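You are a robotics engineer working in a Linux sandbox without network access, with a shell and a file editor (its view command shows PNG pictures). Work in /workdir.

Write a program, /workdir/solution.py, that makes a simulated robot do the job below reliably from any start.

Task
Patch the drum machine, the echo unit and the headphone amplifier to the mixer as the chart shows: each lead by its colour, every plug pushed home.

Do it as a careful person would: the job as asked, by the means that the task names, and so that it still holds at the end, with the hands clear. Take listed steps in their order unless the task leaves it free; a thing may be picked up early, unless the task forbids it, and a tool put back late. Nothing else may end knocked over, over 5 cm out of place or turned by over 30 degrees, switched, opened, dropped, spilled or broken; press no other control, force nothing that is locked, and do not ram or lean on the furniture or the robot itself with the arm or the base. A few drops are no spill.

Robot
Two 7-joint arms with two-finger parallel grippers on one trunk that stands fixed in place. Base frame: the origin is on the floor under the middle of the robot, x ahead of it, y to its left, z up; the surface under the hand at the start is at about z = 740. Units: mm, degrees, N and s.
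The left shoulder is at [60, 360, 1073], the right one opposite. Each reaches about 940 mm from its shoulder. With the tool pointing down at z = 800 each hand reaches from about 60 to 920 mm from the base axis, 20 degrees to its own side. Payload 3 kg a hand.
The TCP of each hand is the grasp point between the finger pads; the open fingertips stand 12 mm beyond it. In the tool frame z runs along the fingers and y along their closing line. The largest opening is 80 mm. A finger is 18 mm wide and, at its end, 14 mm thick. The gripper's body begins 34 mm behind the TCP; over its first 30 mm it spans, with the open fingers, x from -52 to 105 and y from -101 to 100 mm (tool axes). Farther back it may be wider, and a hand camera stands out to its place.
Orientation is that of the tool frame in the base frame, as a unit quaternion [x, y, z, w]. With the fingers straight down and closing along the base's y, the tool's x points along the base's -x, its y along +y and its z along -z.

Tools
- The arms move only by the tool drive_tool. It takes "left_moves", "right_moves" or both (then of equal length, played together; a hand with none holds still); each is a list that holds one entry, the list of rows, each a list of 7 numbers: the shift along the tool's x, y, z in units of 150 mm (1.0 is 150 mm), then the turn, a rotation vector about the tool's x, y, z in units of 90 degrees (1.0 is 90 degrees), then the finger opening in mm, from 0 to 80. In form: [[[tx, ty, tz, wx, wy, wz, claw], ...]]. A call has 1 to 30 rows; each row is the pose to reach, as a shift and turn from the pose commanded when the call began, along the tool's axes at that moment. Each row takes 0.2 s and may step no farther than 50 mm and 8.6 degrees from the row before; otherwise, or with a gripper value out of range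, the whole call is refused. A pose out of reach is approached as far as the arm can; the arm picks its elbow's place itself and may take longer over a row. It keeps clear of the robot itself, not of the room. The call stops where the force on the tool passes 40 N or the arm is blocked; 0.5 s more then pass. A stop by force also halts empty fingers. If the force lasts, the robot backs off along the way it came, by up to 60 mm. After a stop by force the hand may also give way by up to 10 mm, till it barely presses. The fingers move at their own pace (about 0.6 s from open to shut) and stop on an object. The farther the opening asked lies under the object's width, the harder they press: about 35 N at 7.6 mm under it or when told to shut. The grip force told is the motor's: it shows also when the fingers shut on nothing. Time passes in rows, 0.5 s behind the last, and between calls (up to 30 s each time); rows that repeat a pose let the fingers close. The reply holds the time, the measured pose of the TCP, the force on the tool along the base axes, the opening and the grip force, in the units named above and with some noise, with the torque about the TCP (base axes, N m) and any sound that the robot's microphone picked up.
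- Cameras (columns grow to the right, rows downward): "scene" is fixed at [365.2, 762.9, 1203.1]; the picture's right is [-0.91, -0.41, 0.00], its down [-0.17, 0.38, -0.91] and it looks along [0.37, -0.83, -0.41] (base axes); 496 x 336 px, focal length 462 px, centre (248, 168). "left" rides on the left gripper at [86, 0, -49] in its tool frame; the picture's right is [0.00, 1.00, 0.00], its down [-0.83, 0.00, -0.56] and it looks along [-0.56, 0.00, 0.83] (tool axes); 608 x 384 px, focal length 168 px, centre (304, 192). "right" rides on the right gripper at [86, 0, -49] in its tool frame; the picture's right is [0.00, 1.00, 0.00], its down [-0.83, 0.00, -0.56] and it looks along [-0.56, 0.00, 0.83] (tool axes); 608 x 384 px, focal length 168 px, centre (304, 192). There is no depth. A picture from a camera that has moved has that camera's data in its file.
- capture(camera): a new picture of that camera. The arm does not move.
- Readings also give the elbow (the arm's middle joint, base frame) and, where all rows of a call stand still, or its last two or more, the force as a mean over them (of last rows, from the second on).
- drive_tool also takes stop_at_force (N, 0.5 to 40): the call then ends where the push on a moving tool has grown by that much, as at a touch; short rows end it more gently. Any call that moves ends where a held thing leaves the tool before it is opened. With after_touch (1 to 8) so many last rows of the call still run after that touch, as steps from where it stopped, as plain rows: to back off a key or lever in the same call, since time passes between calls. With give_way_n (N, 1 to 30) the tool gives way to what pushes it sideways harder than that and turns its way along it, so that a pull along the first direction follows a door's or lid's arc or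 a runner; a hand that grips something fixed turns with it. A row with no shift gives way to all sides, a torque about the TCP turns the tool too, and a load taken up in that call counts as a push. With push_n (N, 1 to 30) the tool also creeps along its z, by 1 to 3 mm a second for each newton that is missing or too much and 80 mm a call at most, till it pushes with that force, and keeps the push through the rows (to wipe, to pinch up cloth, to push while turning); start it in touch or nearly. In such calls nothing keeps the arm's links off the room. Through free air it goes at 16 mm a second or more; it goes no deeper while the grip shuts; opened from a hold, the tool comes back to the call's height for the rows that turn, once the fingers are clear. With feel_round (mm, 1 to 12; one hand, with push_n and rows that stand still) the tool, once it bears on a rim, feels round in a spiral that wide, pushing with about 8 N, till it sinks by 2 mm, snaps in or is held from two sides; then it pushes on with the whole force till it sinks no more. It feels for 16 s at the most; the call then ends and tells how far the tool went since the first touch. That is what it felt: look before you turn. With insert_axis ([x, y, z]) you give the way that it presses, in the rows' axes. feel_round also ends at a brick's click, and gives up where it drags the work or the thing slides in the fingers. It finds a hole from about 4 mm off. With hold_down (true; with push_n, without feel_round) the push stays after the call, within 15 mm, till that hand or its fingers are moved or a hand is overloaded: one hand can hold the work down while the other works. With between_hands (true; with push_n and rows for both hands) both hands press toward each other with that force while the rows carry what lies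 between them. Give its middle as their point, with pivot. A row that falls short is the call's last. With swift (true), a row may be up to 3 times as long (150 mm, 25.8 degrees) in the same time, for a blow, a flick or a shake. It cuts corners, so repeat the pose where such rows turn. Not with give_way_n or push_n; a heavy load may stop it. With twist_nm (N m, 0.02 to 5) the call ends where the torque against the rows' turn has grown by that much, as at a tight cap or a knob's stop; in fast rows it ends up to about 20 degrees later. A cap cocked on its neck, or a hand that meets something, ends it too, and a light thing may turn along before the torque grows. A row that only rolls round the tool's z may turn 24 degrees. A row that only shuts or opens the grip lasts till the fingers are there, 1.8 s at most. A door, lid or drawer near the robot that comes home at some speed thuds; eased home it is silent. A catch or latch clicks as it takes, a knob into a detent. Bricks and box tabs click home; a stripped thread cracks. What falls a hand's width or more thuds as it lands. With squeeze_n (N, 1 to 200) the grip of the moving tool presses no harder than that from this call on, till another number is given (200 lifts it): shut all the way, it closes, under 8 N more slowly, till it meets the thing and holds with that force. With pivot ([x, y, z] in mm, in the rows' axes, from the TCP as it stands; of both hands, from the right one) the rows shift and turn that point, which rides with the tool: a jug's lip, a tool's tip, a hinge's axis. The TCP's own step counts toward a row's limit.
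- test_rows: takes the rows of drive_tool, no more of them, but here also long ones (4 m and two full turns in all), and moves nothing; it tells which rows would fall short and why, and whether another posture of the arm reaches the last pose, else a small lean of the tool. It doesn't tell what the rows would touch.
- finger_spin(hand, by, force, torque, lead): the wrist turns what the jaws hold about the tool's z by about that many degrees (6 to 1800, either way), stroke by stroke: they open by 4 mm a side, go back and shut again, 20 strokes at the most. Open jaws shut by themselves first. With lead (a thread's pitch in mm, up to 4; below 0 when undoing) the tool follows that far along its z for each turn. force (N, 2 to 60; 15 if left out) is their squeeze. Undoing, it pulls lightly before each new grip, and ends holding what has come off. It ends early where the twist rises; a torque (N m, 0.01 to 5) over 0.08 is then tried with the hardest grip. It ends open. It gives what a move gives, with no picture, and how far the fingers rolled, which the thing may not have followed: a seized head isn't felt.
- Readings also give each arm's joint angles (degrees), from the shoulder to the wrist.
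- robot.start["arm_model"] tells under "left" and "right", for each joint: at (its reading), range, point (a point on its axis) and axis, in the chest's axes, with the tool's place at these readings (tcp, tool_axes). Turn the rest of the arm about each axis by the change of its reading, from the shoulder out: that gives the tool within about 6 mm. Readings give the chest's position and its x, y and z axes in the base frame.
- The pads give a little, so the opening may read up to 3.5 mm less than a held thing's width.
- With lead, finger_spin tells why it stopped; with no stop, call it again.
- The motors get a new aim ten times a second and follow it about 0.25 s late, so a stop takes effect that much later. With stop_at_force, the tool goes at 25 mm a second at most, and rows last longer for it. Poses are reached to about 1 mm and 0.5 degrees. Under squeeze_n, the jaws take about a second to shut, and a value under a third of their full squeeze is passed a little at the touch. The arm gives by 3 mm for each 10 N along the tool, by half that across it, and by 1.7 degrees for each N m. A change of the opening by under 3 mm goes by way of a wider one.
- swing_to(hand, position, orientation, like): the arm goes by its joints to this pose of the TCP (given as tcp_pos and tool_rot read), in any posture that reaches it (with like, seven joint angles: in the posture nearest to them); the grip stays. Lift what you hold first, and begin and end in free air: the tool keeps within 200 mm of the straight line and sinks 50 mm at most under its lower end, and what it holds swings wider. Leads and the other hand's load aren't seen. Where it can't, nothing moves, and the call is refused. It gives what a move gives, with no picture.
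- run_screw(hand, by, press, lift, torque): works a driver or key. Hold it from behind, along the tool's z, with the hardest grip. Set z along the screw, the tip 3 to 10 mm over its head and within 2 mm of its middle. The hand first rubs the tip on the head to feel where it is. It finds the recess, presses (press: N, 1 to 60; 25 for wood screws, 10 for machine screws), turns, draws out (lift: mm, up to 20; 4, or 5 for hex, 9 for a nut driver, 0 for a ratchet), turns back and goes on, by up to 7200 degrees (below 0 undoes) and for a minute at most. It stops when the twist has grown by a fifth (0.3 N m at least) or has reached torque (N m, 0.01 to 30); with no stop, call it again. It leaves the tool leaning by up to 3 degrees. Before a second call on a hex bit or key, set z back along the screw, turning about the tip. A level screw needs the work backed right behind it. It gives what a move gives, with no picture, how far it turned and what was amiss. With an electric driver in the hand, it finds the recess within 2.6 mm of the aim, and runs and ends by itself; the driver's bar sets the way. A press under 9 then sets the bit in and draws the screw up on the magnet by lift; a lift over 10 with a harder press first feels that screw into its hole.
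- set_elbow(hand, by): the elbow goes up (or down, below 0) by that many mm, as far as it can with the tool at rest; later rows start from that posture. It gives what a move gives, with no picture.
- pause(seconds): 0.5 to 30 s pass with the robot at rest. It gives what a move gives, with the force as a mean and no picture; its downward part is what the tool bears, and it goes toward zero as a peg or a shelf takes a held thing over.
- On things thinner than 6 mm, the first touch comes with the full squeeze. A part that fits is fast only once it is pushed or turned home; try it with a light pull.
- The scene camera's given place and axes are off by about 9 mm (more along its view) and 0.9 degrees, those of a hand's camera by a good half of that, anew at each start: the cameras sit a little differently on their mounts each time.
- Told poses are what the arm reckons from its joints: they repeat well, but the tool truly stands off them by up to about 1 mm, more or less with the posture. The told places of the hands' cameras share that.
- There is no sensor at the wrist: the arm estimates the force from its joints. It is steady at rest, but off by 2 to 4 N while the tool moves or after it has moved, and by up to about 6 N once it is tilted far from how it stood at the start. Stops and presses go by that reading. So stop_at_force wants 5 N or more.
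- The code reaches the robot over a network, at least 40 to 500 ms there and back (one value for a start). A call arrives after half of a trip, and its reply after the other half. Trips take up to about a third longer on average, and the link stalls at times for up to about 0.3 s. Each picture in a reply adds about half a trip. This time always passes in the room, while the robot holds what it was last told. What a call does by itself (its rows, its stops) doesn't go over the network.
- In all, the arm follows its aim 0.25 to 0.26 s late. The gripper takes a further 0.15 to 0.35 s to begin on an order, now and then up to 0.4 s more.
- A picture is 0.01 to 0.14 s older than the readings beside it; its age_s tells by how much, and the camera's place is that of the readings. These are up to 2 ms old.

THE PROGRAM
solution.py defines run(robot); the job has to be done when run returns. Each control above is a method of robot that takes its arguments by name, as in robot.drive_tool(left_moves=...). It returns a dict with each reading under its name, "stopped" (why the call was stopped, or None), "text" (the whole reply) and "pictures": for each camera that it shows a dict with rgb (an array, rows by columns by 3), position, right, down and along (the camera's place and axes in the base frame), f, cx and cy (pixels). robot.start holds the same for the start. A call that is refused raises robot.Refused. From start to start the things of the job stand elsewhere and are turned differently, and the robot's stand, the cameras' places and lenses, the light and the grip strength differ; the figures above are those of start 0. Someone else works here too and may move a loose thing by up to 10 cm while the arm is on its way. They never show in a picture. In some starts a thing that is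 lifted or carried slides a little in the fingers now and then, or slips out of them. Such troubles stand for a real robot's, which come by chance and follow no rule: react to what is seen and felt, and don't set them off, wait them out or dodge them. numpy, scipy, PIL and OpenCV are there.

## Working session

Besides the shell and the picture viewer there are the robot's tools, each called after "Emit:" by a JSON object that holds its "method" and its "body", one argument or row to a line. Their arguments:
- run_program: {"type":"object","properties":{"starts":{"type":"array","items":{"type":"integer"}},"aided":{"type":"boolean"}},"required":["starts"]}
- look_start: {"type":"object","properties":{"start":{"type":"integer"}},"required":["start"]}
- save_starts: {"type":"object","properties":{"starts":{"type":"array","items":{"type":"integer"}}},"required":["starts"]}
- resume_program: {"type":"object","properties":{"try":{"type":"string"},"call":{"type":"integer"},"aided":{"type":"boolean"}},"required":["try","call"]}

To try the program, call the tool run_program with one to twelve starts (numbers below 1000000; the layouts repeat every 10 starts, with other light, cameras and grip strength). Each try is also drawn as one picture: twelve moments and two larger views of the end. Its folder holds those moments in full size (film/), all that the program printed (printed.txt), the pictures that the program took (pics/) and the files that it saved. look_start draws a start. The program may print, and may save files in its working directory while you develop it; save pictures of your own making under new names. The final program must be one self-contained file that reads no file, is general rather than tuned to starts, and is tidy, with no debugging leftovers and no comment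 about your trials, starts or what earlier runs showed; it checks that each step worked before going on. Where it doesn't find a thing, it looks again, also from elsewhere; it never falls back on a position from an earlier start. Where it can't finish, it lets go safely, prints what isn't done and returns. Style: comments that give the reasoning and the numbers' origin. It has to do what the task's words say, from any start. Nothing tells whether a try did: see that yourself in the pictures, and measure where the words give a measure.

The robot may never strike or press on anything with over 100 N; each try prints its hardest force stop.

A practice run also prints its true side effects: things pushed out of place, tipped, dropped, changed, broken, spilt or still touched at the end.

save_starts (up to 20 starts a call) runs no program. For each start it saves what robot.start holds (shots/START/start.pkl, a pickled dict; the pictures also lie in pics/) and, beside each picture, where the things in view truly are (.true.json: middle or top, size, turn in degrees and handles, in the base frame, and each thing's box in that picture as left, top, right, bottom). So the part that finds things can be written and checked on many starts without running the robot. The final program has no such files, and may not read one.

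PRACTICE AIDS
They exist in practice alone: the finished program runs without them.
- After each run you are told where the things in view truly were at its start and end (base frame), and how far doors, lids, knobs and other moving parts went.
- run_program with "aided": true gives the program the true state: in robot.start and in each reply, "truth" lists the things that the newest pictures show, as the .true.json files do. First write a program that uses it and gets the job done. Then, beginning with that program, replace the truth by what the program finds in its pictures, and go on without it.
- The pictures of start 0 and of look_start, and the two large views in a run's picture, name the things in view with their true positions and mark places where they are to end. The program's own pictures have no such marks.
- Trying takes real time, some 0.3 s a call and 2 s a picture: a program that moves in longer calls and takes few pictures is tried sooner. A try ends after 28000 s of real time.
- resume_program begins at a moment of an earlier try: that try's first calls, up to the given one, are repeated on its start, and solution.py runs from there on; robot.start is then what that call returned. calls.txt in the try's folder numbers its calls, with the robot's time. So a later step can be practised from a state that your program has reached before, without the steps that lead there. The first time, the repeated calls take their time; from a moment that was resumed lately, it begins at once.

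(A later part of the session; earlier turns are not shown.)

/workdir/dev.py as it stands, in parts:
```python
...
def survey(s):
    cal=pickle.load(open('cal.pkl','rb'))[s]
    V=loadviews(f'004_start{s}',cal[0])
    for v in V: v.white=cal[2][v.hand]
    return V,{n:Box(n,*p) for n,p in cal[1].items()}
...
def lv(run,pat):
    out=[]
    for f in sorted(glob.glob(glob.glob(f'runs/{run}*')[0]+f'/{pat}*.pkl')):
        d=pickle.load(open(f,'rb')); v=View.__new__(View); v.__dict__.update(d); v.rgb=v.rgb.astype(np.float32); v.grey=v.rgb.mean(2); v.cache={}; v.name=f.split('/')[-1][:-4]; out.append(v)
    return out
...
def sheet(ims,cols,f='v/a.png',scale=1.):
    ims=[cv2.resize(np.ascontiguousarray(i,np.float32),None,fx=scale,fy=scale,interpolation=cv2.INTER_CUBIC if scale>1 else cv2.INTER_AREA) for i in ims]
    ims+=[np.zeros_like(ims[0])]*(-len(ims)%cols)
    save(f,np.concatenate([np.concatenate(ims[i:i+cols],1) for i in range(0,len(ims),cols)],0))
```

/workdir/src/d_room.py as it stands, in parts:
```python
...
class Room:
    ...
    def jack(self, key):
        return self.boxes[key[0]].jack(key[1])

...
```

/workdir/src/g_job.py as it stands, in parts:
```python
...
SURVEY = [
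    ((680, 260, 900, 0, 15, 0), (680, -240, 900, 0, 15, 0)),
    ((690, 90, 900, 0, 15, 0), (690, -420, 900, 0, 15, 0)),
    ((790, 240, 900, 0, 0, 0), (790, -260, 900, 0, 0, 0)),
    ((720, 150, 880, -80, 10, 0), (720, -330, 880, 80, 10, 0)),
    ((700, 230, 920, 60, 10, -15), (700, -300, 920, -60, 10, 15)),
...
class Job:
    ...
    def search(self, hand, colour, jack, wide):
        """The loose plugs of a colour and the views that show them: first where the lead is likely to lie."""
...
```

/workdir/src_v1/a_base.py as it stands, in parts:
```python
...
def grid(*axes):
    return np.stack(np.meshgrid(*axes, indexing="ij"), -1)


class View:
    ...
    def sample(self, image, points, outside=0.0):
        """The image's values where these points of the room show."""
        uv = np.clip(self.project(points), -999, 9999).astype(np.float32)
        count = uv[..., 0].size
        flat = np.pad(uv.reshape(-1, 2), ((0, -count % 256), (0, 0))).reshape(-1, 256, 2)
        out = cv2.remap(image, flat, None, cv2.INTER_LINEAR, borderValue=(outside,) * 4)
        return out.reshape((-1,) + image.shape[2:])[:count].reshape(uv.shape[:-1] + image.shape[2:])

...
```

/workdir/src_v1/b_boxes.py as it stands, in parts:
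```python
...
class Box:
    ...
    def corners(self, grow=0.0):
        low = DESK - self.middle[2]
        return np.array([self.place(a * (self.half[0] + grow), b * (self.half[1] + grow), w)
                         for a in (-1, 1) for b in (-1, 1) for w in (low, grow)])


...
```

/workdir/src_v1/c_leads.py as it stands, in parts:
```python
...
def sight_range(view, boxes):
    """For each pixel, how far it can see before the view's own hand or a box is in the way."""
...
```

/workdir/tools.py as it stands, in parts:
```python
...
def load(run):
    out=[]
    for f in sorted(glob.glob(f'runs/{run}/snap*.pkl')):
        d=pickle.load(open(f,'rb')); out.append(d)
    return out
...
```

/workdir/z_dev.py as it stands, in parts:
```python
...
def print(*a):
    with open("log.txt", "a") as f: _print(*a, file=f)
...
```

```bash
cd /workdir && sed -n 270,520p src/g_job.py; cat z_dev.py; cat build.sh
```

```text
        if not on_barrel(arms.width(hand)):
            raise Trouble("the plug slipped out")
        arms.opening[helper] = 30.0
        arms.follow({helper: [(plug.at(150), holding), (plug.at(80), holding)]})
        plug.middle = arms.pose(hand)[0] + arms.pose(hand)[1] @ held.middle
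        self.mark("shown", hand, helper)
        # If the fingers shut on the barrel's edge, the plug sticks out farther than thought.
        for gap in (2.5, 6.0, 10.0):
            arms.move(helper, plug.at(BARREL + 12 + gap), holding, step=14)
            arms.settle(helper, plug.at(BARREL + 12 + gap), holding)
            if arms.grip(helper, 0) < 6:
                break
            arms.grip(helper, 30)
        if not 1.2 < arms.width(helper) < 6:
            raise Trouble("the second hand missed the pin")
        arms.grip(hand, 40)
        self.mark("vise", hand, helper)
        vise, clear = arms.pose(helper)[0], plug.at(-95) + 110 * UP
        arms.follow({hand: [within_reach(hand, *pose) for pose in (
            (shown - 45 * showing[:, 2], showing), (clear, showing), (clear, taking))]})
        arms.move(helper, vise, turned)
        tcp = arms.pose(helper)[0] - (12 + max(gap - 2, 2.5) + HOLD) * plug.axis
        arms.move(hand, *within_reach(hand, tcp + 40 * taking[:, 0] - 35 * taking[:, 2], taking))
        self.mark("behind", hand, helper)
        arms.move(hand, tcp, taking, step=10)
        arms.settle(hand, tcp, taking)
        if not on_barrel(arms.grip(hand, 0)):
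            raise Trouble("the plug was not taken back")
        arms.grip(helper, 30)
        self.mark("retaken", hand, helper)
        arms.move(helper, vise + 60 * plug.axis, step=20)
        arms.move(helper, vise + 150 * plug.axis)
        self.park(helper)

    # ------------------------------------------------------------ plugging in

    def lay_end(self, hand, axes, landing):
        """Lower the lead's hanging end onto the desk, so that it falls over away from the boxes."""
        # The cable hangs some 45 mm behind the fingers, and its end touches down with the hand 240 mm up.
        x, y, _ = landing - 45 * unit(axes[:, 2] * [1, 1, 0])
        here = self.arms.pose(hand)[0]
        corners = [(here[0], y, here[2]), (x, y, here[2]), (x, y, DESK + 240)]
        return [within_reach(hand, p, axes) for p in corners]

    def aim(self, hand, key, landing):
        """Bring the plug over its jack, pin down, and find the hole; returns it and the tool's axes."""
        arms, box = self.arms, self.room.boxes[key[0]]
        axes, hover = tool(box.yaw, -LEAN), self.room.jack(key) - 30 * heading(box.yaw)
        if landing is None:
            corners = [within_reach(hand, [*hover[:2], arms.pose(hand)[0][2] - 30], axes)]
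        else:
            corners = self.lay_end(hand, axes, landing)
        for height, yaw in ((50, 0), (100, 14), (100, -14)):
            corners.append(within_reach(hand, hover + (HOLD + PIN + height) * UP, tool(box.yaw + yaw, -LEAN)))
            arms.follow({hand: corners}, step=24)
            if not on_barrel(arms.width(hand)):
                raise Trouble("the plug slipped out")
            self.mark("hover", hand)
            self.room.track(box, [arms.look(hand)])
            axes, jack, corners = tool(box.yaw + yaw, -LEAN), self.room.jack(key), []
            arms.move(hand, jack + (HOLD + PIN + 22) * UP, axes, step=16)
            hole = centre_jack(arms.look(hand), jack, 9.0)
            if hole is not None:
                box.middle += hole - jack
                return hole, axes
        raise Trouble(f"{key[1]} of the {key[0]} is not in sight")

    def push_home(self, hand, hole, axes):
        """Lower the pin into the hole and push until the jack snaps, at about 10 N; False if it does not."""
        arms = self.arms

        def short():
            return arms.pose(hand)[0][2] - hole[2] - HOLD

        def snapped(reply):
            self.mark("push", hand, reply=reply, hole=hole)
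            return "snap" in str(reply.get("heard"))

        arms.settle(hand, hole + self.offsets[hand] + (HOLD + PIN + 9) * UP, axes, 0.4)
        home = snapped(arms.feel(hand, -(short() + 4) * UP, 8))
        if not home and short() > 5:
            down = list(map(float, -UP @ axes))
            home = snapped(arms.drive({hand: [arms.pose(hand)] * 2}, push_n=16, feel_round=6, insert_axis=down))
            if not home and short() > 7:
                return False
        home = snapped(arms.feel(hand, -(max(short(), 0) + 14) * UP, 16)) or home
        if not home:
            # The fingertips may have met the panel first: take the barrel higher up.
            arms.grip(hand, 18)
            arms.move(hand, arms.pose(hand)[0] + 6 * UP, step=4)
            return on_barrel(arms.grip(hand, 0)) and snapped(arms.feel(hand, -20 * UP, 22))
        # The two arms' small errors put each pin off the TCP in much the same way.
        self.offsets[hand] = (self.offsets[hand] + (arms.pose(hand)[0] - hole) * [1, 1, 0]) / 2
        return True

    def let_go(self, hand):
        """Back off a standing plug toward the robot, where its cable is not, and rise."""
        arms = self.arms
        arms.grip(hand, 20)
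        tcp, axes = arms.pose(hand)
        arms.move(hand, tcp - 30 * axes[:, 2], step=10)
        arms.follow({hand: [(tcp - 90 * axes[:, 2], axes), within_reach(hand, [tcp[0] - 35, tcp[1], CRUISE], tool(0))]})

    # ------------------------------------------------------------ lead by lead

    def near_hand(self, colour):
        outer, inner = PATCH[colour]
        return "left" if self.room.jack(outer)[1] > self.room.jack(inner)[1] else "right"

    def open_ends(self, colour):
        return [key for key in PATCH[colour] if key not in self.room.plugged]

    def anchor(self, colour):
        """The jack that holds the lead, or else the first one that it goes to."""
        return self.room.jack(min(PATCH[colour], key=lambda key: key not in self.room.plugged))

    def plug_one(self, colour, wide):
        """Put one more plug of this lead in, or clear the way for it."""
        room, hand, ends = self.room, self.near_hand(colour), self.open_ends(colour)
        side, key, tethered, anchor = SIDE[hand], ends[0], len(ends) == 1, self.anchor(colour)
        if abs(self.arms.joints(hand)[2]) > 40:
            self.park(hand)
        plugs, views = self.search(hand, colour, anchor, wide)
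        trap = not tethered and self.trapping_box(views, colour, plugs)
        if trap:
            return self.free_lead(*trap)
        clutter = clutter_measure(views, room.boxes, colour)
        plans = [choose_grasp(room, hand, plug, clutter) for plug in plugs
                 if all(np.linalg.norm(plug.middle - place) > 12 for place in self.missed[colour])]
        plans = [(cost + 15 * (1 - grasp.plug.score), grasp) for cost, grasp in filter(None, plans)]
        self.mark("plans", plugs=plugs, plans=plans)
        if not plans:
            self.missed[colour] = []
            stroke = choose_stroke(room, hand, plugs[:2])
            if stroke is None:
                raise Trouble(f"the {colour} plug lies where the hand cannot get at it")
            return self.rake(hand, stroke)
        grasp = min(plans, key=lambda plan: plan[0])[1]
        self.missed[colour].append(grasp.plug.middle)
        held = self.take(hand, colour, grasp, clutter)
        self.missed[colour] = []
        if tethered:
            place, landing = [min(anchor[0] + 20, 710), np.clip(anchor[1] - side * 70, -300, 300), DESK + 290], None
        else:
            place, landing = [750.0, 200 * side, DESK + 360], choose_landing(room, hand, anchor, clutter)
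        for _ in range(2):
            self.regrip(hand, held, np.array(place))
            if self.push_home(hand, *self.aim(hand, key, landing)):
                room.plugged[key] = colour
                self.landings[colour] = landing
                self.let_go(hand)
                self.mark("left", hand)
                return None
            self.arms.move(hand, self.arms.pose(hand)[0] + 60 * UP, step=10)
            axis = turn([0, 1, 0], LEAN) @ UP
            held = Plug((HOLD - BARREL) * axis, axis)
        raise Trouble(f"the {colour} plug did not go into {key[1]}")

    def holds(self, hand):
        return self.arms.opening[hand] == 0 and self.arms.width(hand) > 1.2

    def lay_down(self, hand, colour):
        """Put the held lead on the desk behind the boxes, stretched out as far as it is free."""
        near, anchor = self.near_hand(colour), self.anchor(colour)
        x, out = self.room.back() + 55, SIDE[hand] * np.array([0, 1, 0])
        spot = np.array([x, anchor[1], DESK + 48]) + (170 if hand == near else 120) * out
        # The hand slants toward its shoulder, to reach that far.
        axes = tool(bearing(shoulder(hand) - spot), 20)
        if len(self.open_ends(colour)) == 1:
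            self.travel(hand, *within_reach(hand, spot, axes))
        else:
            spot += 100 * out
            self.travel(hand, *within_reach(hand, spot - 280 * out + 320 * UP, axes), DESK + 370)
            self.arms.move(hand, *within_reach(hand, spot, axes), step=24)

    def recover(self, colour):
        """Lay down whatever is held, and bring both hands clear."""
        arms = self.arms
        keeper = max((hand for hand in HANDS if self.holds(hand)), key=arms.width, default=None)
        for hand in sorted(HANDS, key=lambda hand: hand == keeper):
            for attempt in range(2):
                try:
                    if hand == keeper and attempt == 0:
                        self.lay_down(hand, colour)
                    if arms.opening[hand] == 0:
                        arms.grip(hand, 24)
                    tcp, axes = arms.pose(hand)
                    arms.move(hand, *within_reach(hand, tcp - 70 * axes[:, 2] + 40 * attempt * UP, axes), step=14)
                    self.park(hand)
                    break
                except Trouble as trouble:
                    print(f"The {hand} hand was held up on its way clear: {trouble}")

    def inspect(self):
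        """Look at all panels once more: a jack whose hole shows in two pictures has lost its plug."""
        for hand in HANDS:
            keys = [key for key, colour in self.room.plugged.items() if self.near_hand(colour) == hand]
            ys = [self.room.jack(key)[1] for key in keys]
            views = self.scan(hand, [(660, y, CRUISE) for y in np.linspace(min(ys), max(ys), 4)]) if keys else []
            self.park(hand)
            for key in keys:
                if sum(centre_jack(view, self.room.jack(key), 5.0) is not None for view in views) > 1:
                    print(f"{key[1]} of the {key[0]} is open again")
                    del self.room.plugged[key]

    def patch_all(self, most_steps):
        """A lead that has failed three times waits for the others, which may be what is in its way."""
        setbacks, steps, wide, last = dict.fromkeys(PATCH, 0), dict.fromkeys(PATCH, 0), False, None
        while todo := [colour for colour in PATCH if self.open_ends(colour) and steps[colour] < most_steps]:
            colour = min(todo, key=lambda colour: setbacks[colour] // 3)
            steps[colour] += 1
            try:
                if last and self.near_hand(last) != self.near_hand(colour):
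                    self.park(self.near_hand(last))
                self.plug_one(colour, wide and colour == last)
                wide = False
            except Trouble as trouble:
                print(f"{colour} lead: {trouble}")
                self.mark("trouble", *HANDS)
                self.recover(colour)
                setbacks[colour] += 1
                wide = True
            last = colour


def run(robot):
    job = Job(robot)
    try:
        for shift in ((0, 0, 0), (-25, 45, 25), (-25, -45, 25)):
            try:
                job.survey(shift)
                break
            except Trouble as trouble:
                print(f"Looking over the desk: {trouble}")
        job.park(*HANDS)
        if job.room is None:
            print("Not done: the boxes were not found, so no lead is patched.")
            return
        for most_steps in (9, 5):
            job.patch_all(most_steps)
            job.park(*HANDS)
            job.inspect()
            if not any(map(job.open_ends, PATCH)):
                print("All eight leads are patched.")
                return
    except Trouble as trouble:
        print(f"The arms were held up: {trouble}")
    for colour in PATCH:
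        for box, label in job.open_ends(colour) if job.room else PATCH[colour]:
            print(f"Not done: the {colour} lead is not in {label} of the {box}.")


# ======== development hooks
import pickle, time, traceback
np.set_printoptions(precision=1, suppress=True, linewidth=200)
N = [0]
_print = print
def print(*a):
    with open("log.txt", "a") as f: _print(*a, file=f)
_look = Arms.look
def dump(name, obj):
    pickle.dump(obj, open(name, "wb"))
def vstate(v):
    return dict(rgb=v.rgb.astype(np.uint8), f=v.f, centre=v.centre, told_eye=v.told_eye, told_axes=v.told_axes, hand=v.hand, tcp=v.tcp,
                tool=v.tool, opening=v.opening, white=v.white, eye=v.eye, axes=v.axes)
def look(self, hand, tag=""):
    v = _look(self, hand); N[0] += 1
    import sys
    tag = tag or sys._getframe(1).f_code.co_name.strip("<>")
    v.truth = self.told.get("truth"); v.name = f"v{N[0]:03d}_{hand[0]}_{tag}"
    dump(v.name + ".pkl", dict(vstate(v), truth=v.truth, told={k: x for k, x in self.told.items() if k not in ("pictures", "arm_model", "truth", "text")}))
    return v
Arms.look = look
def scene(self, tag):
    p = self.arms.call("capture", camera="scene")["pictures"]["scene"]
    cv2.imwrite(f"s{N[0]:03d}_{tag}.png", np.asarray(p["rgb"])[..., ::-1])
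def mark(self, tag, *hands, **more):
    T = f"t={self.arms.told['t']:.0f} c={CALLS[0]}"
    if tag == "plans":
        print("  plugs", *[f"{p.middle} b{bearing(p.axis):.0f} z{p.axis[2]:.2f} s{p.score:.2f};" for p in more["plugs"]], "plans", *[f"{c:.1f} {g.tcp} {lean_and_yaw('left', g.axes, 0).round()};" for c, g in more["plans"]], T)
        return
    if tag == "note":
        return print("  note", *hands)
    if tag == "push":
        r = more["reply"]; h = hands[0]
        print("  push", self.arms.pose(h)[0] - more["hole"] - HOLD * UP, r[h + "_ft_force"], "stop" if r["stopped"] else "", "SNAP" if "snap" in str(r.get("heard")) else "", T)
        return
    if tag == "rubbed": print("  rubbed", T)
    if tag in MARKS:
        for h in hands:
            v = self.arms.look(h, tag)
            near = [t for t in (v.truth or []) if "jack plug" in t["name"] and np.linalg.norm(np.array(t["centre"]) - v.tcp) < 35]
            print(f"  [{v.name} {T} w={self.arms.width(h):.1f} F={self.arms.told[h + '_ft_force']} M={self.arms.told[h + '_wrist_torque']} q3={self.arms.joints(h)[2]}]", *[((np.array(t["centre"]) - v.tcp) @ v.tool, t["yaw"], t["tilt"]) for t in near])
    if tag in SCENES:
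        scene(self, tag)
CALLS = [0]
_call = Arms.call
def call(self, control, **a):
    reply = _call(self, control, **a)
    CALLS[0] += 1
    if reply.get("heard") and "snap" not in reply["heard"]: print("  !", reply["heard"], reply["t"], CALLS[0])
    if control == "swing_to": print("  swing", a["hand"], np.array(self.joints(a["hand"])), reply["stopped"])
    return reply
Arms.call = call
_plug_one = Job.plug_one
def plug_one(self, colour, wide):
    print(f"== {colour} {self.open_ends(colour)[0][1]} wide={wide} t={self.arms.told['t']:.0f} c={CALLS[0]} v={N[0]}")
    dump(f"state{CALLS[0]:04d}.pkl", state(self))
    return _plug_one(self, colour, wide)
Job.plug_one = plug_one
def state(job):
    r = job.room
    return dict(boxes={n: (b.middle.tolist(), float(b.yaw)) for n, b in r.boxes.items()}, chart=(r.chart.foot.tolist(), float(r.chart.yaw)), edge=float(r.edge), plugged=dict(r.plugged),
                mounts={h: m.tolist() for h, m in job.arms.mounts.items()}, whites={h: m.tolist() for h, m in job.arms.whites.items()}, opening={h: float(o) for h, o in job.arms.opening.items()},
                landings={c: None if p is None else p.tolist() for c, p in job.landings.items()})
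def restore(job, d):
    job.room = Room({n: Box(n, *p) for n, p in d["boxes"].items()}, Chart(*d["chart"]), d["edge"]); job.room.plugged = d["plugged"]
    job.arms.mounts = {h: np.array(m) for h, m in d["mounts"].items()}; job.arms.whites = {h: np.array(m, np.float32) for h, m in d["whites"].items()}; job.arms.opening = d["opening"]
    job.landings = {c: None if p is None else np.array(p) for c, p in d.get("landings", {}).items()}
for _n in ("free_lead", "rake", "aim", "lay_down"):
    def _w(self, *a, _f=getattr(Job, _n), _n=_n):
        print("  " + _n, *[x.name if isinstance(x, Box) else [p[0] for p in x[::3]] if isinstance(x, list) else x[:, 2] if getattr(x, "shape", 0) == (3, 3) else x for x in a])
        return _f(self, *a)
    setattr(Job, _n, _w)
Job.mark = mark
def saveroom(job):
    r = job.room
    dump("room.pkl", dict(boxes={n: (b.middle, b.yaw) for n, b in r.boxes.items()}, chart=(r.chart.foot, r.chart.yaw), edge=r.edge, mounts=job.arms.mounts, whites=job.arms.whites))
_track = Room.track
def track(self, box, views):
    old = np.append(box.middle, box.yaw); _track(self, box, views); d = np.append(box.middle, box.yaw) - old
    if np.abs(d).max() > 2.5: print("  track", box.name, d)
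Room.track = track
MARKS = "trouble lifted".split(); SCENES = "trouble".split()
_survey = Job.survey
def survey(self, shift):
    _survey(self, shift); saveroom(self)
Job.survey = survey
_run = run
def run(robot):
    try:
        _run(robot)
    finally:
        _print(open("log.txt").read().splitlines()[-1][:100])
#!/bin/bash
cd /workdir
if [ "$1" = dev ]; then cat src/*.py z_dev.py exp.py > solution.py; else cat src/*.py | grep -v 'self\.mark(' > solution.py; fi
python -m py_compile solution.py && wc -l solution.py
```

```bash
cd /workdir && cat dev.py t20.py tr.py seg.py sv.py mkres.py; ls runs/ | tail -12; ls runs/017_start19 | head -20; ls runs/017_start19/* | head -40
```

```text
import glob,pickle,time
exec(''.join(open(f).read() for f in sorted(glob.glob('src/*.py'))))
np.set_printoptions(precision=2,suppress=True,linewidth=170)
def mkview(d,mount=None):
    h=d['cam']; s=d['state']
    return View(d['pic'],h,np.array(s[h+'_tcp_pos']),Rotation.from_quat(s[h+'_tool_rot']).as_matrix(),s[h+'_grip_width'],np.zeros(6) if mount is None else mount[h])
def loadviews(run,mount=None):
    return [mkview(d,mount) for d in (pickle.load(open(f,'rb')) for f in sorted(glob.glob(f'runs/{run}/snap*.pkl'))) if d['cam']!='scene']
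def save(f,rgb): cv2.imwrite(f,np.ascontiguousarray(np.clip(rgb,0,255).astype(np.uint8)[...,::-1]))
def ortho(v,z,x0,x1,y0,y1,s=1.,im=None):
    return v.sample(v.rgb if im is None else im,grid(np.arange(x1,x0,-s),np.arange(y1,y0,-s),[z])[:,:,0])
def survey(s):
    cal=pickle.load(open('cal.pkl','rb'))[s]
    V=loadviews(f'004_start{s}',cal[0])
    for v in V: v.white=cal[2][v.hand]
    return V,{n:Box(n,*p) for n,p in cal[1].items()}
def truths(s):
    import json
    T={}
    for f in glob.glob(f'shots/{s}/pics/*.true.json'):
        for t in json.load(open(f))['things']:
            if 'jack plug' in t['name']: T.setdefault(t['name'].split()[0],set()).add(tuple(t['centre']))
    return T
def lv(run,pat):
    out=[]
    for f in sorted(glob.glob(glob.glob(f'runs/{run}*')[0]+f'/{pat}*.pkl')):
        d=pickle.load(open(f,'rb')); v=View.__new__(View); v.__dict__.update(d); v.rgb=v.rgb.astype(np.float32); v.grey=v.rgb.mean(2); v.cache={}; v.name=f.split('/')[-1][:-4]; out.append(v)
    return out
def lroom(run):
    d=pickle.load(open(glob.glob(f'runs/{run}*')[0]+'/room.pkl','rb'))
    R=Room({n:Box(n,*p) for n,p in d['boxes'].items()},Chart(*d['chart']),d['edge']); R.mounts=d['mounts']; return R
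def sheet(ims,cols,f='v/a.png',scale=1.):
    ims=[cv2.resize(np.ascontiguousarray(i,np.float32),None,fx=scale,fy=scale,interpolation=cv2.INTER_CUBIC if scale>1 else cv2.INTER_AREA) for i in ims]
    ims+=[np.zeros_like(ims[0])]*(-len(ims)%cols)
    save(f,np.concatenate([np.concatenate(ims[i:i+cols],1) for i in range(0,len(ims),cols)],0))
exec(open('dev.py').read())
def lstate(run,c):
    d=pickle.load(open(glob.glob(f'runs/{run}*')[0]+f'/state{c:04d}.pkl','rb'))
    R=Room({n:Box(n,*p) for n,p in d['boxes'].items()},Chart(*d['chart']),d['edge']); R.plugged=d['plugged']; return R
if __name__=='__main__':
  R=lstate('017_start19',112); box=R.boxes['mixer']
  for v in lv('017_start19','v0[34]*scan')[:12]:
    if np.linalg.norm(v.eye-box.middle)<300:
        H=find_jacks(v,box.middle[2],box.middle,(170,230))
        print(v.name,v.eye.round(),[(box.local(h)[:2].round().astype(int).tolist(),(panel_name(v,h,h-heading(box.yaw)) or '-')[0],centre_jack(v,h,3.) is not None) for h in H][:12])
import sys,re,glob,os
# condensed log: one line per plug_one
OK=(['p','S'],['p','S','p'],['S','p'],['p','p','S'])
for d in sorted(glob.glob(f'runs/{sys.argv[1]}*')):
    f=d+'/log.txt' if os.path.exists(d+'/log.txt') else d+'/printed.txt'
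    out=[];cur=None
    for l in open(f):
        l=l.rstrip()
        if l.startswith('=='):
            m=re.match(r'== (\w+) (.*) wide=(\w)\w+ t=(\d+) c=(\d+) v=(\d+)',l); cur=[f'{m[1][:3]}>{m[2]} c{m[5]} v{m[6]}']; out.append(cur)
        elif cur is None: continue
        elif l.startswith('  push'): cur.append('S' if 'SNAP' in l else 'p')
        elif l.startswith(('  rake','  free_lead','  track')): cur.append(l.split()[0])
        elif l.startswith('  !'): cur.append(l.strip()[:40])
        elif not l.startswith(' '): cur.append(l.split(': ',1)[-1][:75])
    print(d, 'clean:',sum(c[1:] in OK for c in out))
    bad=[' '.join(c) for c in out if c[1:] not in OK]
    for b in bad[:int(sys.argv[2]) if len(sys.argv)>2 else 99]: print('   ',b[:200])
# seg.py run fromcall tocall [width]
import sys,glob,re
d=glob.glob(f'runs/{sys.argv[1]}*')[0]; on=False; w=int(sys.argv[4]) if len(sys.argv)>4 else 190
for l in open(d+'/log.txt'):
    m=re.match(r'==.* c=(\d+)',l)
    if m: on=int(sys.argv[2])<=int(m[1])<=int(sys.argv[3])
    if on and not l.startswith('  swing') and '_trouble' not in l: print(re.sub(r' +',' ',l.rstrip())[:w])
# sv.py run cols scale [x0,y0,x1,y1] numbers...
exec(open('dev.py').read())
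import sys
run,cols,scale=sys.argv[1],int(sys.argv[2]),float(sys.argv[3]); a=sys.argv[4:]; box=(0,0,608,384)
if ',' in a[0]: box=tuple(map(int,a[0].split(','))); a=a[1:]
ims=[]
for n in a:
    for v in lv(run,f'v{int(n):03d}' if n.isdigit() else 'v*'+n):
        im=v.rgb[box[1]:box[3],box[0]:box[2]].copy(); cv2.putText(im,v.name[1:],(2,12),0,0.45,(255,255,0),1); ims.append(im)
sheet(ims,cols,scale=scale)
# mkres.py run call 'code' -> exp.py that restores that state and runs code
import sys,pickle,glob
d=pickle.load(open(glob.glob(f'runs/{sys.argv[1]}*')[0]+f'/state{int(sys.argv[2]):04d}.pkl','rb'))
open('exp.py','w').write(f'''def run(robot):
    job = Job(robot); restore(job, {d!r}); saveroom(job); CALLS[0] = {int(sys.argv[2])}
'''+''.join('    '+l+'\n' for l in sys.argv[3].split('\n')))
015_start1
016_start1
017_start10
017_start11
017_start12
017_start13
017_start14
017_start15
017_start16
017_start17
017_start18
017_start19
calls.txt
film
film.png
log.txt
pics
printed.txt
room.pkl
s030_trouble.png
s044_trouble.png
s060_trouble.png
s102_trouble.png
s122_trouble.png
s142_trouble.png
s156_trouble.png
s176_trouble.png
s194_trouble.png
s238_trouble.png
s262_trouble.png
s278_trouble.png
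s286_trouble.png
runs/017_start19/calls.txt
runs/017_start19/film.png
runs/017_start19/log.txt
runs/017_start19/printed.txt
runs/017_start19/room.pkl
runs/017_start19/s030_trouble.png
runs/017_start19/s044_trouble.png
runs/017_start19/s060_trouble.png
runs/017_start19/s102_trouble.png
runs/017_start19/s122_trouble.png
runs/017_start19/s142_trouble.png
runs/017_start19/s156_trouble.png
runs/017_start19/s176_trouble.png
runs/017_start19/s194_trouble.png
runs/017_start19/s238_trouble.png
runs/017_start19/s262_trouble.png
runs/017_start19/s278_trouble.png
runs/017_start19/s286_trouble.png
runs/017_start19/s302_trouble.png
runs/017_start19/s310_trouble.png
runs/017_start19/s330_trouble.png
runs/017_start19/s368_trouble.png
runs/017_start19/s380_trouble.png
runs/017_start19/s392_trouble.png
runs/017_start19/s412_trouble.png
runs/017_start19/s424_trouble.png
runs/017_start19/s436_trouble.png
runs/017_start19/s446_trouble.png
runs/017_start19/s448_trouble.png
runs/017_start19/s452_trouble.png
runs/017_start19/s464_trouble.png
runs/017_start19/s466_trouble.png
runs/017_start19/s468_trouble.png
runs/017_start19/s480_trouble.png
runs/017_start19/s492_trouble.png
runs/017_start19/solution.py
runs/017_start19/state0025.pkl
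runs/017_start19/state0076.pkl
runs/017_start19/state0112.pkl
runs/017_start19/state0146.pkl
```

```bash
cd /workdir && cat > t21.py <<'E'
exec(open('dev.py').read())
import sys
for d in sorted(glob.glob('runs/'+sys.argv[1]+'*')):
    r=pickle.load(open(d+'/room.pkl','rb'))
    print(d[-7:], *[f"{n[:4]} {np.array(p[0]).round()} {p[1]:.0f}" for n,p in sorted(r['boxes'].items())], 'edge',r['edge'], 'chart',np.array(r['chart'][0])[:2].round(),r['chart'][1])
    print('      ',r['mounts']['left'].round(1),r['mounts']['right'].round(1))
E
python t21.py 017
```

```text
start10 drum [659. 135. 786.] -4 echo [ 662. -288.  786.] -4 head [ 663. -399.  785.] -5 mixe [651.  22. 786.] -4 edge 540.9354347625884 chart [916. -44.] -1.0
       [-3.8  0.2  4.  -0.2  0.1  0.5] [ 0.1  4.7 -2.5 -0.2 -0.1 -0.2]
start11 drum [649. 121. 786.] 1 echo [ 647. -290.  785.] 2 head [ 652. -390.  785.] 5 mixe [ 640. -103.  790.] -0 edge 540.7195715454221 chart [ 932. -122.] -8.0
       [-5.9 -1.1  0.3 -0.  -0.2 -0.4] [-2.  -3.2  5.8  0.4 -0.6 -0.2]
start12 drum [653. 184. 786.] -8 echo [ 653. -245.  785.] -3 head [ 651. -340.  785.] -2 mixe [644. -58. 790.] -3 edge 540.8078870069925 chart [971.  36.] -12.0
       [-5.2  1.7 -3.7 -0.1 -0.  -0.2] [-1.3 -4.  -2.9  0.1  0.1 -0.1]
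start13 drum [654. 223. 785.] -1 echo [ 653. -191.  785.] 1 head [ 664. -291.  785.] -2 mixe [656.  -8. 790.] 1 edge 541.0842866268982 chart [ 935. -142.] 9.0
       [-1.4  1.5  9.6 -0.   0.4 -0.2] [-0.8 -3.3 -6.7  0.4  0.2 -0.6]
start14 drum [666. 235. 786.] -3 echo [ 634. -186.  786.] -0 head [ 647. -300.  786.] 0 mixe [643.  -3. 791.] -5 edge 540.64954811813 chart [992. -72.] 9.0
       [ 1.7 -2.  -1.2 -0.1  0.1 -0.6] [-0.1  0.1  1.8 -0.3  0.1  0. ]
start15 drum [645.  92. 786.] -2 echo [ 653. -337.  786.] -2 head [ 643. -433.  786.] -3 mixe [ 657. -148.  791.] -2 edge 542.1292269909417 chart [965. -58.] -6.0
       [-6.9 -0.4 -5.9 -0.6 -0.1 -0.1] [ 2.2  3.2  5.1 -0.1 -0.4 -0.4]
start16 drum [657. 135. 785.] -8 echo [ 633. -288.  785.] 3 head [ 652. -395.  785.] -8 mixe [ 654. -105.  790.] 1 edge 541.4624484217737 chart [943. -80.] 11.0
       [ 1.2 -2.9 -0.1 -0.3  0.1  0.2] [ 0.7  3.2  5.9  0.5 -0.1  0. ]
start17 drum [645.  75. 785.] 4 echo [ 640. -341.  785.] -0 head [ 637. -450.  785.] 4 mixe [ 640. -153.  790.] -0 edge 540.880242901345 chart [ 919. -228.] 5.0
       [ 0.6  0.3  3.  -0.6 -0.2 -0.7] [-5.4 -0.4  0.8  0.4 -0.  -0.2]
start18 drum [640. 133. 785.] -6 echo [ 674. -281.  785.] 1 head [ 638. -397.  785.] -2 mixe [ 640. -101.  790.] 0 edge 540.8933196683093 chart [ 907. -232.] 2.0
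       [ 0.8  1.1  7.1 -0.1 -0.3  0.3] [-5.9 -1.4 -9.4 -0.1  0.2  0.2]
start19 drum [634.  92. 785.] 2 echo [ 649. -336.  786.] 3 head [ 653. -437.  785.] -3 mixe [639. -18. 785.] 2 edge 541.1826653240649 chart [955. -36.] 10.0
       [-5.7  3.6  3.7 -0.6  0.4 -0.4] [ 0.   2.1  2.2  0.5 -0.4 -0.3]
```

```bash
cd /workdir && python tr.py 017_start12; python tr.py 017_start13; python tr.py 017_start18;python tr.py 017_start17; python tr.py 017_start16; python tr.py 017_start14;python tr.py 017_start11; python tr.py 017_start15
```

```text
runs/017_start12 clean: 12
    red>KICK c119 v30 track p S p
    gre>TOM c218 v44 the green plug is not where it seemed from afar
    gre>TOM c238 v52 rake
    blu>IN c471 v92 the fingers came down on something beside the blue plug
    blu>IN c493 v100 rake
    blu>IN c525 v112 rake
    blu>IN c541 v116 rake
    blu>IN c556 v120 the fingers came down on something beside the blue plug
    blu>IN c579 v128 track rake
    blu>IN c611 v140 stopped in row 3 (right hand): the force on the tool passed its limit at 45
    pur>RETURN c685 v156 rake
    pin>LEFT c753 v164 track p S
    bla>RIGHT c853 v178 the fingers came down on something beside the black plug
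    bla>RIGHT c953 v202 rake
    bla>RIGHT c989 v212 the fingers came down on something beside the black plug
    bla>RIGHT c1008 v218 stopped in row 3 (right hand): the force on the tool passed its limit at 40
    blu>SEND c1100 v242 p p p S
    bla>RIGHT c1159 v250 rake
    bla>RIGHT c1186 v260 no loose black plug in sight
    bla>RIGHT c1213 v272 no loose black plug in sight
    bla>RIGHT c1240 v284 no loose black plug in sight
    bla>RIGHT c1286 v304 no loose black plug in sight
    bla>RIGHT c1313 v316 no loose black plug in sight
    bla>RIGHT c1341 v328 no loose black plug in sight
    bla>RIGHT c1368 v340 no loose black plug in sight
    bla>RIGHT c1395 v352 no loose black plug in sight the black lead is not in RIGHT of the mixer.
runs/017_start13 clean: 12
    red>KICK c121 v30 track p p S
    red>CH 1 c172 v38 the fingers came down on something beside the red plug
    red>CH 1 c190 v44 rake
    red>CH 1 c218 v54 the fingers came down on something beside the red plug
    red>CH 1 c238 v60 rake
    red>CH 1 c266 v70 the fingers came down on something beside the red plug
    blu>SEND c550 v112 stopped in row 2 (right hand): the force on the tool passed its limit at 47
    blu>SEND c568 v118 rake
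    blu>SEND c595 v128 the fingers came down on something beside the blue plug
    blu>SEND c613 v134 rake
    blu>SEND c640 v144 the fingers came down on something beside the blue plug
    pur>OUT c658 v150 the fingers came down on something beside the purple plug
    pur>OUT c680 v158 rake
    pur>OUT c712 v170 the fingers came down on something beside the purple plug
    pur>OUT c735 v178 rake
    pur>OUT c767 v190 the fingers came down on something beside the purple plug
    pin>LEFT c791 v198 the pink plug is not where it seemed from afar
    pin>LEFT c810 v206 the fingers came down on something beside the pink plug
    pin>LEFT c848 v222 rake
    pin>LEFT c880 v234 the pink plug is not where it seemed from afar
    bla>RIGHT c900 v242 the fingers did not shut on the black barrel alone
    bla>RIGHT c926 v250 rake
    red>CH 1 c1064 v276 p p p p p p the red plug did not go into CH 1
    red>CH 1 c1171 v290 rake
    red>CH 1 c1198 v300 p p p S
    blu>SEND c1255 v308 rake
    blu>SEND c1266 v310 the fingers came down on something beside the blue plug
    blu>SEND c1284 v316 rake
    pur>OUT c1312 v326 the fingers came down on something beside the purple plug
    pur>OUT c1336 v334 rake
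    pur>OUT c1368 v346 the fingers came down on something beside the purple plug
    pur>OUT c1392 v354 rake
    pin>LEFT c1424 v366 the fingers did not shut on the pink barrel alone
    pin>LEFT c1457 v374 the fingers came down on something beside the pink plug
    pin>LEFT c1497 v390 rake
    pin>LEFT c1529 v402 the fingers did not shut on the pink barrel alone
    pin>LEFT c1560 v410 rake
    pur>OUT c1658 v436 the fingers came down on something beside the purple plug
    pur>OUT c1682 v444 rake
    pur>OUT c1722 v456 the fingers came down on something beside the purple plug
    pur>OUT c1748 v464 track track rake
    pin>LEFT c1883 v494 p S the purple lead is not in RETURN of the mixer.
runs/017_start18 clean: 14
    yel>CH 3 c76 v24 the yellow plug is not where it seemed from afar
    yel>CH 3 c91 v30 rake
    yel>CH 3 c118 v40 the fingers came down on something beside the yellow plug
    yel>CH 3 c137 v46 rake
    yel>CH 3 c165 v56 the fingers came down on something beside the yellow plug
    red>CH 1 c241 v70 the fingers came down on something beside the red plug
    red>CH 1 c259 v76 rake
    red>CH 1 c287 v86 the fingers came down on something beside the red plug
    red>CH 1 c306 v92 rake
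    red>CH 1 c334 v102 the red plug is not where it seemed from afar
    blu>SEND c604 v144 rake
    blu>SEND c615 v146 stopped in row 2 (right hand): the held thing left the tool; the commanded 
    blu>SEND c640 v152 rake
    pur>OUT c716 v168 p p p S
    bla>RIGHT c962 v198 rake
    bla>RIGHT c978 v202 rake
    bla>RIGHT c1047 v214 the black plug is not where it seemed from afar
    bla>RIGHT c1064 v220 rake
    bla>RIGHT c1091 v230 the black plug is not where it seemed from afar
    bla>RIGHT c1106 v236 rake
    yel>CH 3 c1184 v252 the yellow plug is not where it seemed from afar
    yel>CH 3 c1199 v258 rake
    yel>CH 3 c1226 v268 the fingers did not shut on the yellow barrel alone
    yel>CH 3 c1319 v290 the yellow plug is not where it seemed from afar
    yel>CH 3 c1334 v296 p p S All eight leads are patched.
runs/017_start17 clean: 12
    yel>CH 3 c78 v24 the yellow plug is not where it seemed from afar
    yel>CH 3 c93 v30 rake
    yel>CH 3 c121 v40 rake
    yel>CH 3 c133 v42 the fingers came down on something beside the yellow plug
    yel>CH 3 c153 v48 rake
    yel>CH 3 c180 v58 the fingers came down on something beside the yellow plug
    red>KICK c198 v64 the fingers came down on something beside the red plug
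    red>KICK c221 v72 rake
    red>KICK c253 v84 the fingers came down on something beside the red plug
    red>KICK c276 v92 rake
    red>KICK c308 v104 the fingers came down on something beside the red plug
    gre>TOM c332 v112 p p p S
    pur>RETURN c692 v162 stopped in row 3 (right hand): the force on the tool passed its limit at 41
    pur>RETURN c710 v168 rake
    pur>RETURN c737 v178 rake
    pur>RETURN c748 v180 rake
    pin>LEFT c810 v188 track p S p
    bla>RIGHT c916 v202 rake
    bla>RIGHT c932 v206 rake
    red>KICK c1108 v232 rake
    red>KICK c1124 v236 track track p S
    red>CH 1 c1184 v246 p S p All eight leads are patched.
runs/017_start16 clean: 14
    yel>CH 3 c79 v24 rake
    yel>CH 3 c90 v26 rake
    yel>CH 3 c101 v28 rake
    yel>CH 3 c112 v30 rake
    yel>CH 3 c123 v32 rake
    yel>CH 3 c134 v34 rake
    yel>CH 3 c145 v36 rake
    yel>CH 3 c160 v38 rake
    gre>CH 4 c338 v62 the green plug lies less handily than it seemed from afar
    gre>CH 4 c353 v68 rake
    blu>IN c557 v98 the fingers came down on something beside the blue plug
    blu>IN c579 v106 the fingers came down on something beside the blue plug
    blu>IN c617 v122 rake
    blu>IN c648 v134 the fingers came down on something beside the blue plug
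    pur>OUT c671 v142 the fingers came down on something beside the purple plug
    blu>SEND c1077 v210 p p p S p
    yel>CH 3 c1190 v230 p p p S All eight leads are patched.
runs/017_start14 clean: 15
    yel>CH 3 c77 v24 the yellow plug is not where it seemed from afar
    yel>CH 3 c92 v30 rake
    yel>CH 3 c122 v40 the fingers came down on something beside the yellow plug
    yel>CH 3 c145 v46 rake
    gre>TOM c326 v76 the green plug lies where the hand cannot get at it
    bla>RIGHT c914 v168 the black plug is not where it seemed from afar
    bla>RIGHT c931 v174 rake
    bla>RIGHT c958 v184 p S All eight leads are patched.
runs/017_start11 clean: 15
    red>KICK c128 v30 free_lead
    bla>RIGHT c788 v128 the black plug is not where it seemed from afar
    bla>RIGHT c805 v134 rake
    bla>RIGHT c832 v144 p S p All eight leads are patched.
runs/017_start15 clean: 15
    gre>TOM c224 v44 rake
    gre>TOM c240 v48 rake
    bla>RIGHT c747 v122 the second hand missed the pin
    bla>RIGHT c785 v130 track rake
    bla>RIGHT c883 v158 p S All eight leads are patched.
```

```bash
cd /workdir && grep -n "27[0-9]\.\|272" runs/017_start19/log.txt | head -5; grep -n " N" runs/017_start19/log.txt | head -20; tail -3 runs/017_start19/calls.txt; head -3 runs/017_start19/calls.txt
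```

```text
35:  aim left ('drum machine', 'KICK') [715.5 279.3 785.2]
62:  plugs [610.4 274.6 746. ] b138 z0.00 s0.96; plans 3.1 [612.3 273.5 757.6] [ 13.  16.  -0. -49.]; t=856 c=396
63:  note spares (1.5,) [609.9 274.7 746. ] 0.9693862431639857 [611.9 273.7 757.6]
143:  plugs [ 777.3 -601.8  746. ] b-86 z0.00 s0.96; [ 798.1 -270.3  746. ] b86 z0.00 s0.89; plans 0.7 [ 777.3 -601.8  753.5] [  0.  -0.   0. -86.]; 5.9 [ 798.7 -270.9  756.7] [11.  2. -0. 78.]; t=1872 c=869
164:  note spares (1.5,) [ 686.6 -613.1  746. ] 0.958272287568552 [ 686.6 -613.1  753.5]
15:  swing left [-16.2  19.5   2.2  98.5  -0.9  61.9 -13.7] None
42:  aim left ('mixer', 'CH 1') None
46:  aim left ('mixer', 'CH 1') None
64:  swing right [-14.8  19.6   0.5  98.1   0.   62.3 -14.3] None
65:  aim left ('mixer', 'CH 4') None
76:  swing left [-13.   19.6  -1.4  98.1   0.2  62.3 -14.2] None
96:  swing left [-11.7  19.7  -3.   98.    1.4  62.4 -15.2] None
115:  aim right ('mixer', 'SEND') None
119:  aim right ('mixer', 'SEND') None
130:  aim right ('mixer', 'SEND') None
134:  aim right ('mixer', 'SEND') None
141:  swing right [-13.9  19.7  -0.4  98.1   0.3  62.3 -14.4] None
151:  aim right ('mixer', 'RETURN') None
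165:  aim right ('mixer', 'LEFT') None
169:  aim right ('mixer', 'LEFT') None
196:  swing right [-14.1  19.5  -0.2  98.3  -0.2  62.2 -14.2] None
258:  aim right ('mixer', 'SEND') None
287:  swing left [-14.1  19.7  -0.2  98.1   0.   62.3 -14.4] None
296:  swing right [-14.1  19.8  -0.1  97.9  -0.1  62.6 -14.4] None
297:  aim left ('mixer', 'CH 2') None
2058 4264.7 s drive_tool
2059 4265.1 s capture
2060 4267.8 s drive_tool
1 2.3 s drive_tool
2 2.7 s capture
3 3.3 s capture
```

```bash
cd /workdir && cat > t22.py <<'E'
exec(open('dev.py').read())
import sys,re
# all 'came down' cases: the last take view
ims=[]
for d in sorted(glob.glob('runs/017_start1[1-8]')):
    L=open(d+'/log.txt').read().splitlines(); last=None
    for i,l in enumerate(L):
        if l.startswith('=='): last=l
        if sys.argv[1] in l:
            n=int(re.search(r'\[v(\d+)',L[i+1])[1])
            v=lv(d[5:],f'v{n-1:03d}')[0]
            im=v.rgb[130:384,170:438].copy(); cv2.putText(im,d[-2:]+' '+v.name[1:6]+' '+last.split()[1],(2,12),0,0.45,(255,255,0),1); ims.append(im)
print(len(ims))
a,b=int(sys.argv[2]),int(sys.argv[3])
sheet(ims[a:b],6)
E
python t22.py "came down" 0 24
```

```text
33
```

View /workdir/v/a.png

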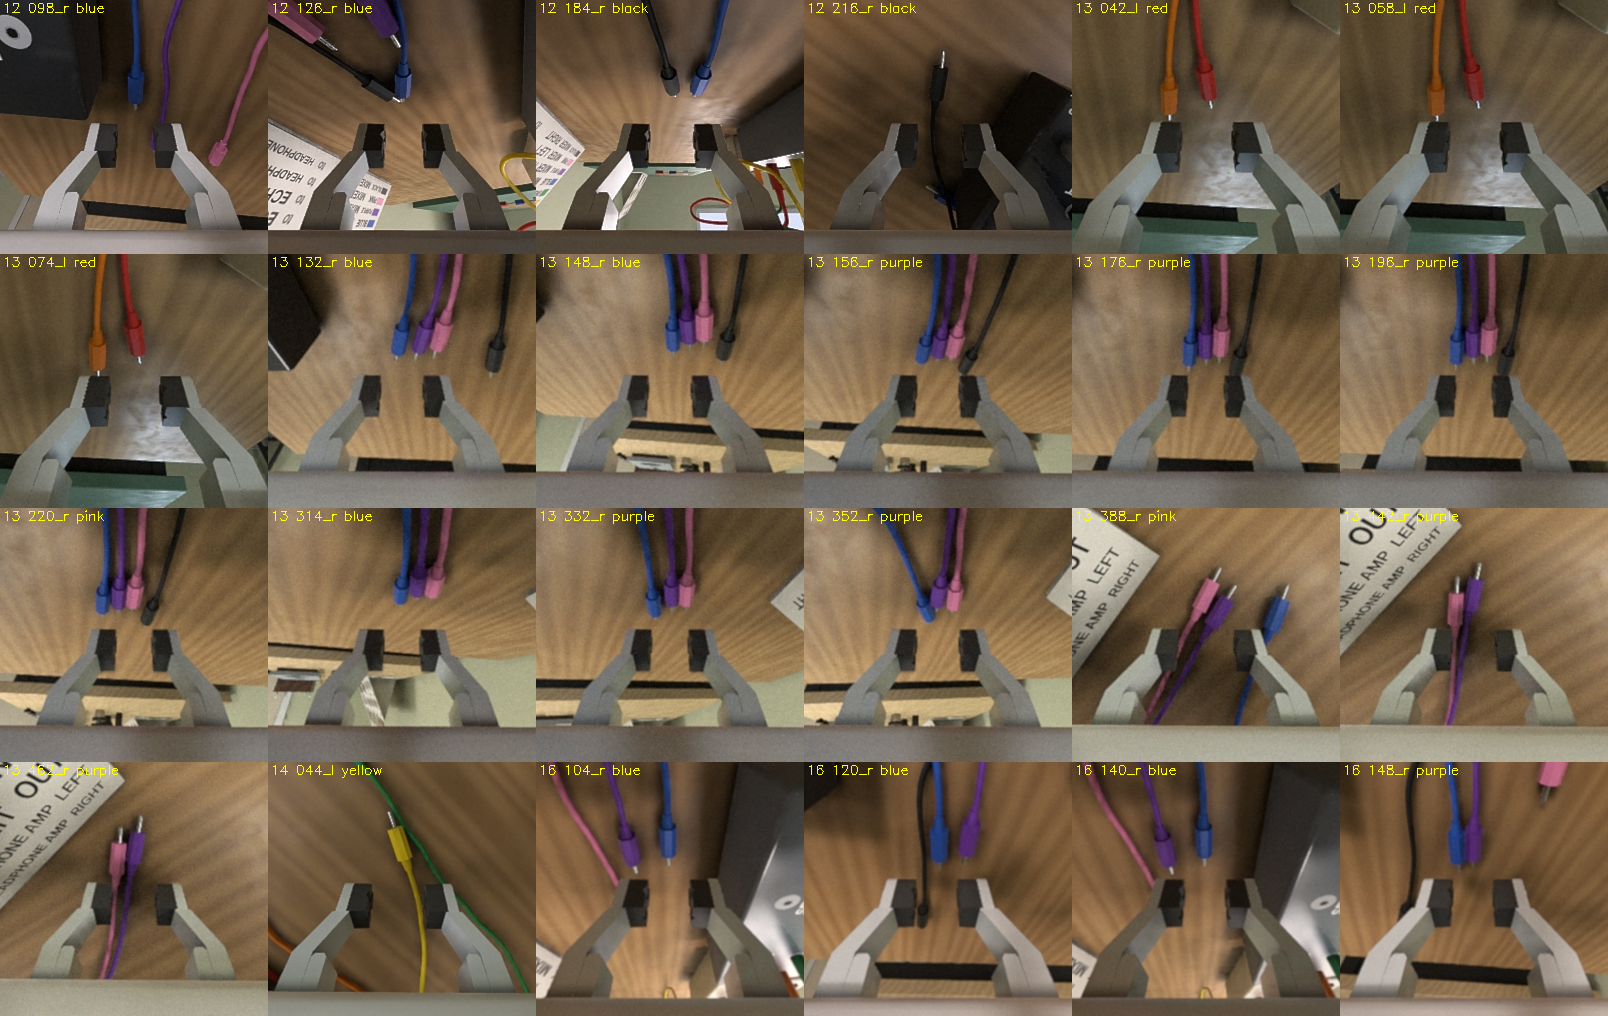

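```bash
cd /workdir
cat > t23.py <<'E'
exec(open('dev.py').read())
ims=[]
for s in range(10):
    V,B=survey(s)
    P=grid(np.arange(1000,520,-1.6),np.arange(640,-700,-1.6),[744.])[:,:,0]
    acc=np.zeros(P.shape[:2]+(3,)); W=np.zeros(P.shape[:2])+1e-12
    for v in V:
        d=np.linalg.norm(P-v.eye,axis=-1)
        ok=v.sample(np.where(sight_range(v,B)>1999,1,0).astype(np.float32),P)>0.99
        w=ok*((v.eye[2]-744)/d)**12/ d**4*1e10
        acc+=v.sample(v.rgb/v.white,P)*w[...,None]; W+=w
    im=(acc/W[...,None]).astype(np.float32).copy()
    for b in B.values():
        c=b.corners()[[0,2,6,4]]; cv2.fillConvexPoly(im,np.stack([(640-c[:,1])/1.6,(1000-c[:,0])/1.6],1).astype(np.int32),(90,90,90))
        for l in b.panel['jacks']:
            j=b.jack(l); cv2.circle(im,(int((640-j[1])/1.6),int((1000-j[0])/1.6)),3,(255,255,255),1)
    cv2.putText(im,str(s),(2,14),0,0.6,(255,255,0),2); ims.append(im)
sheet(ims,2)
E
python t23.py
```

```text
(no output)
```

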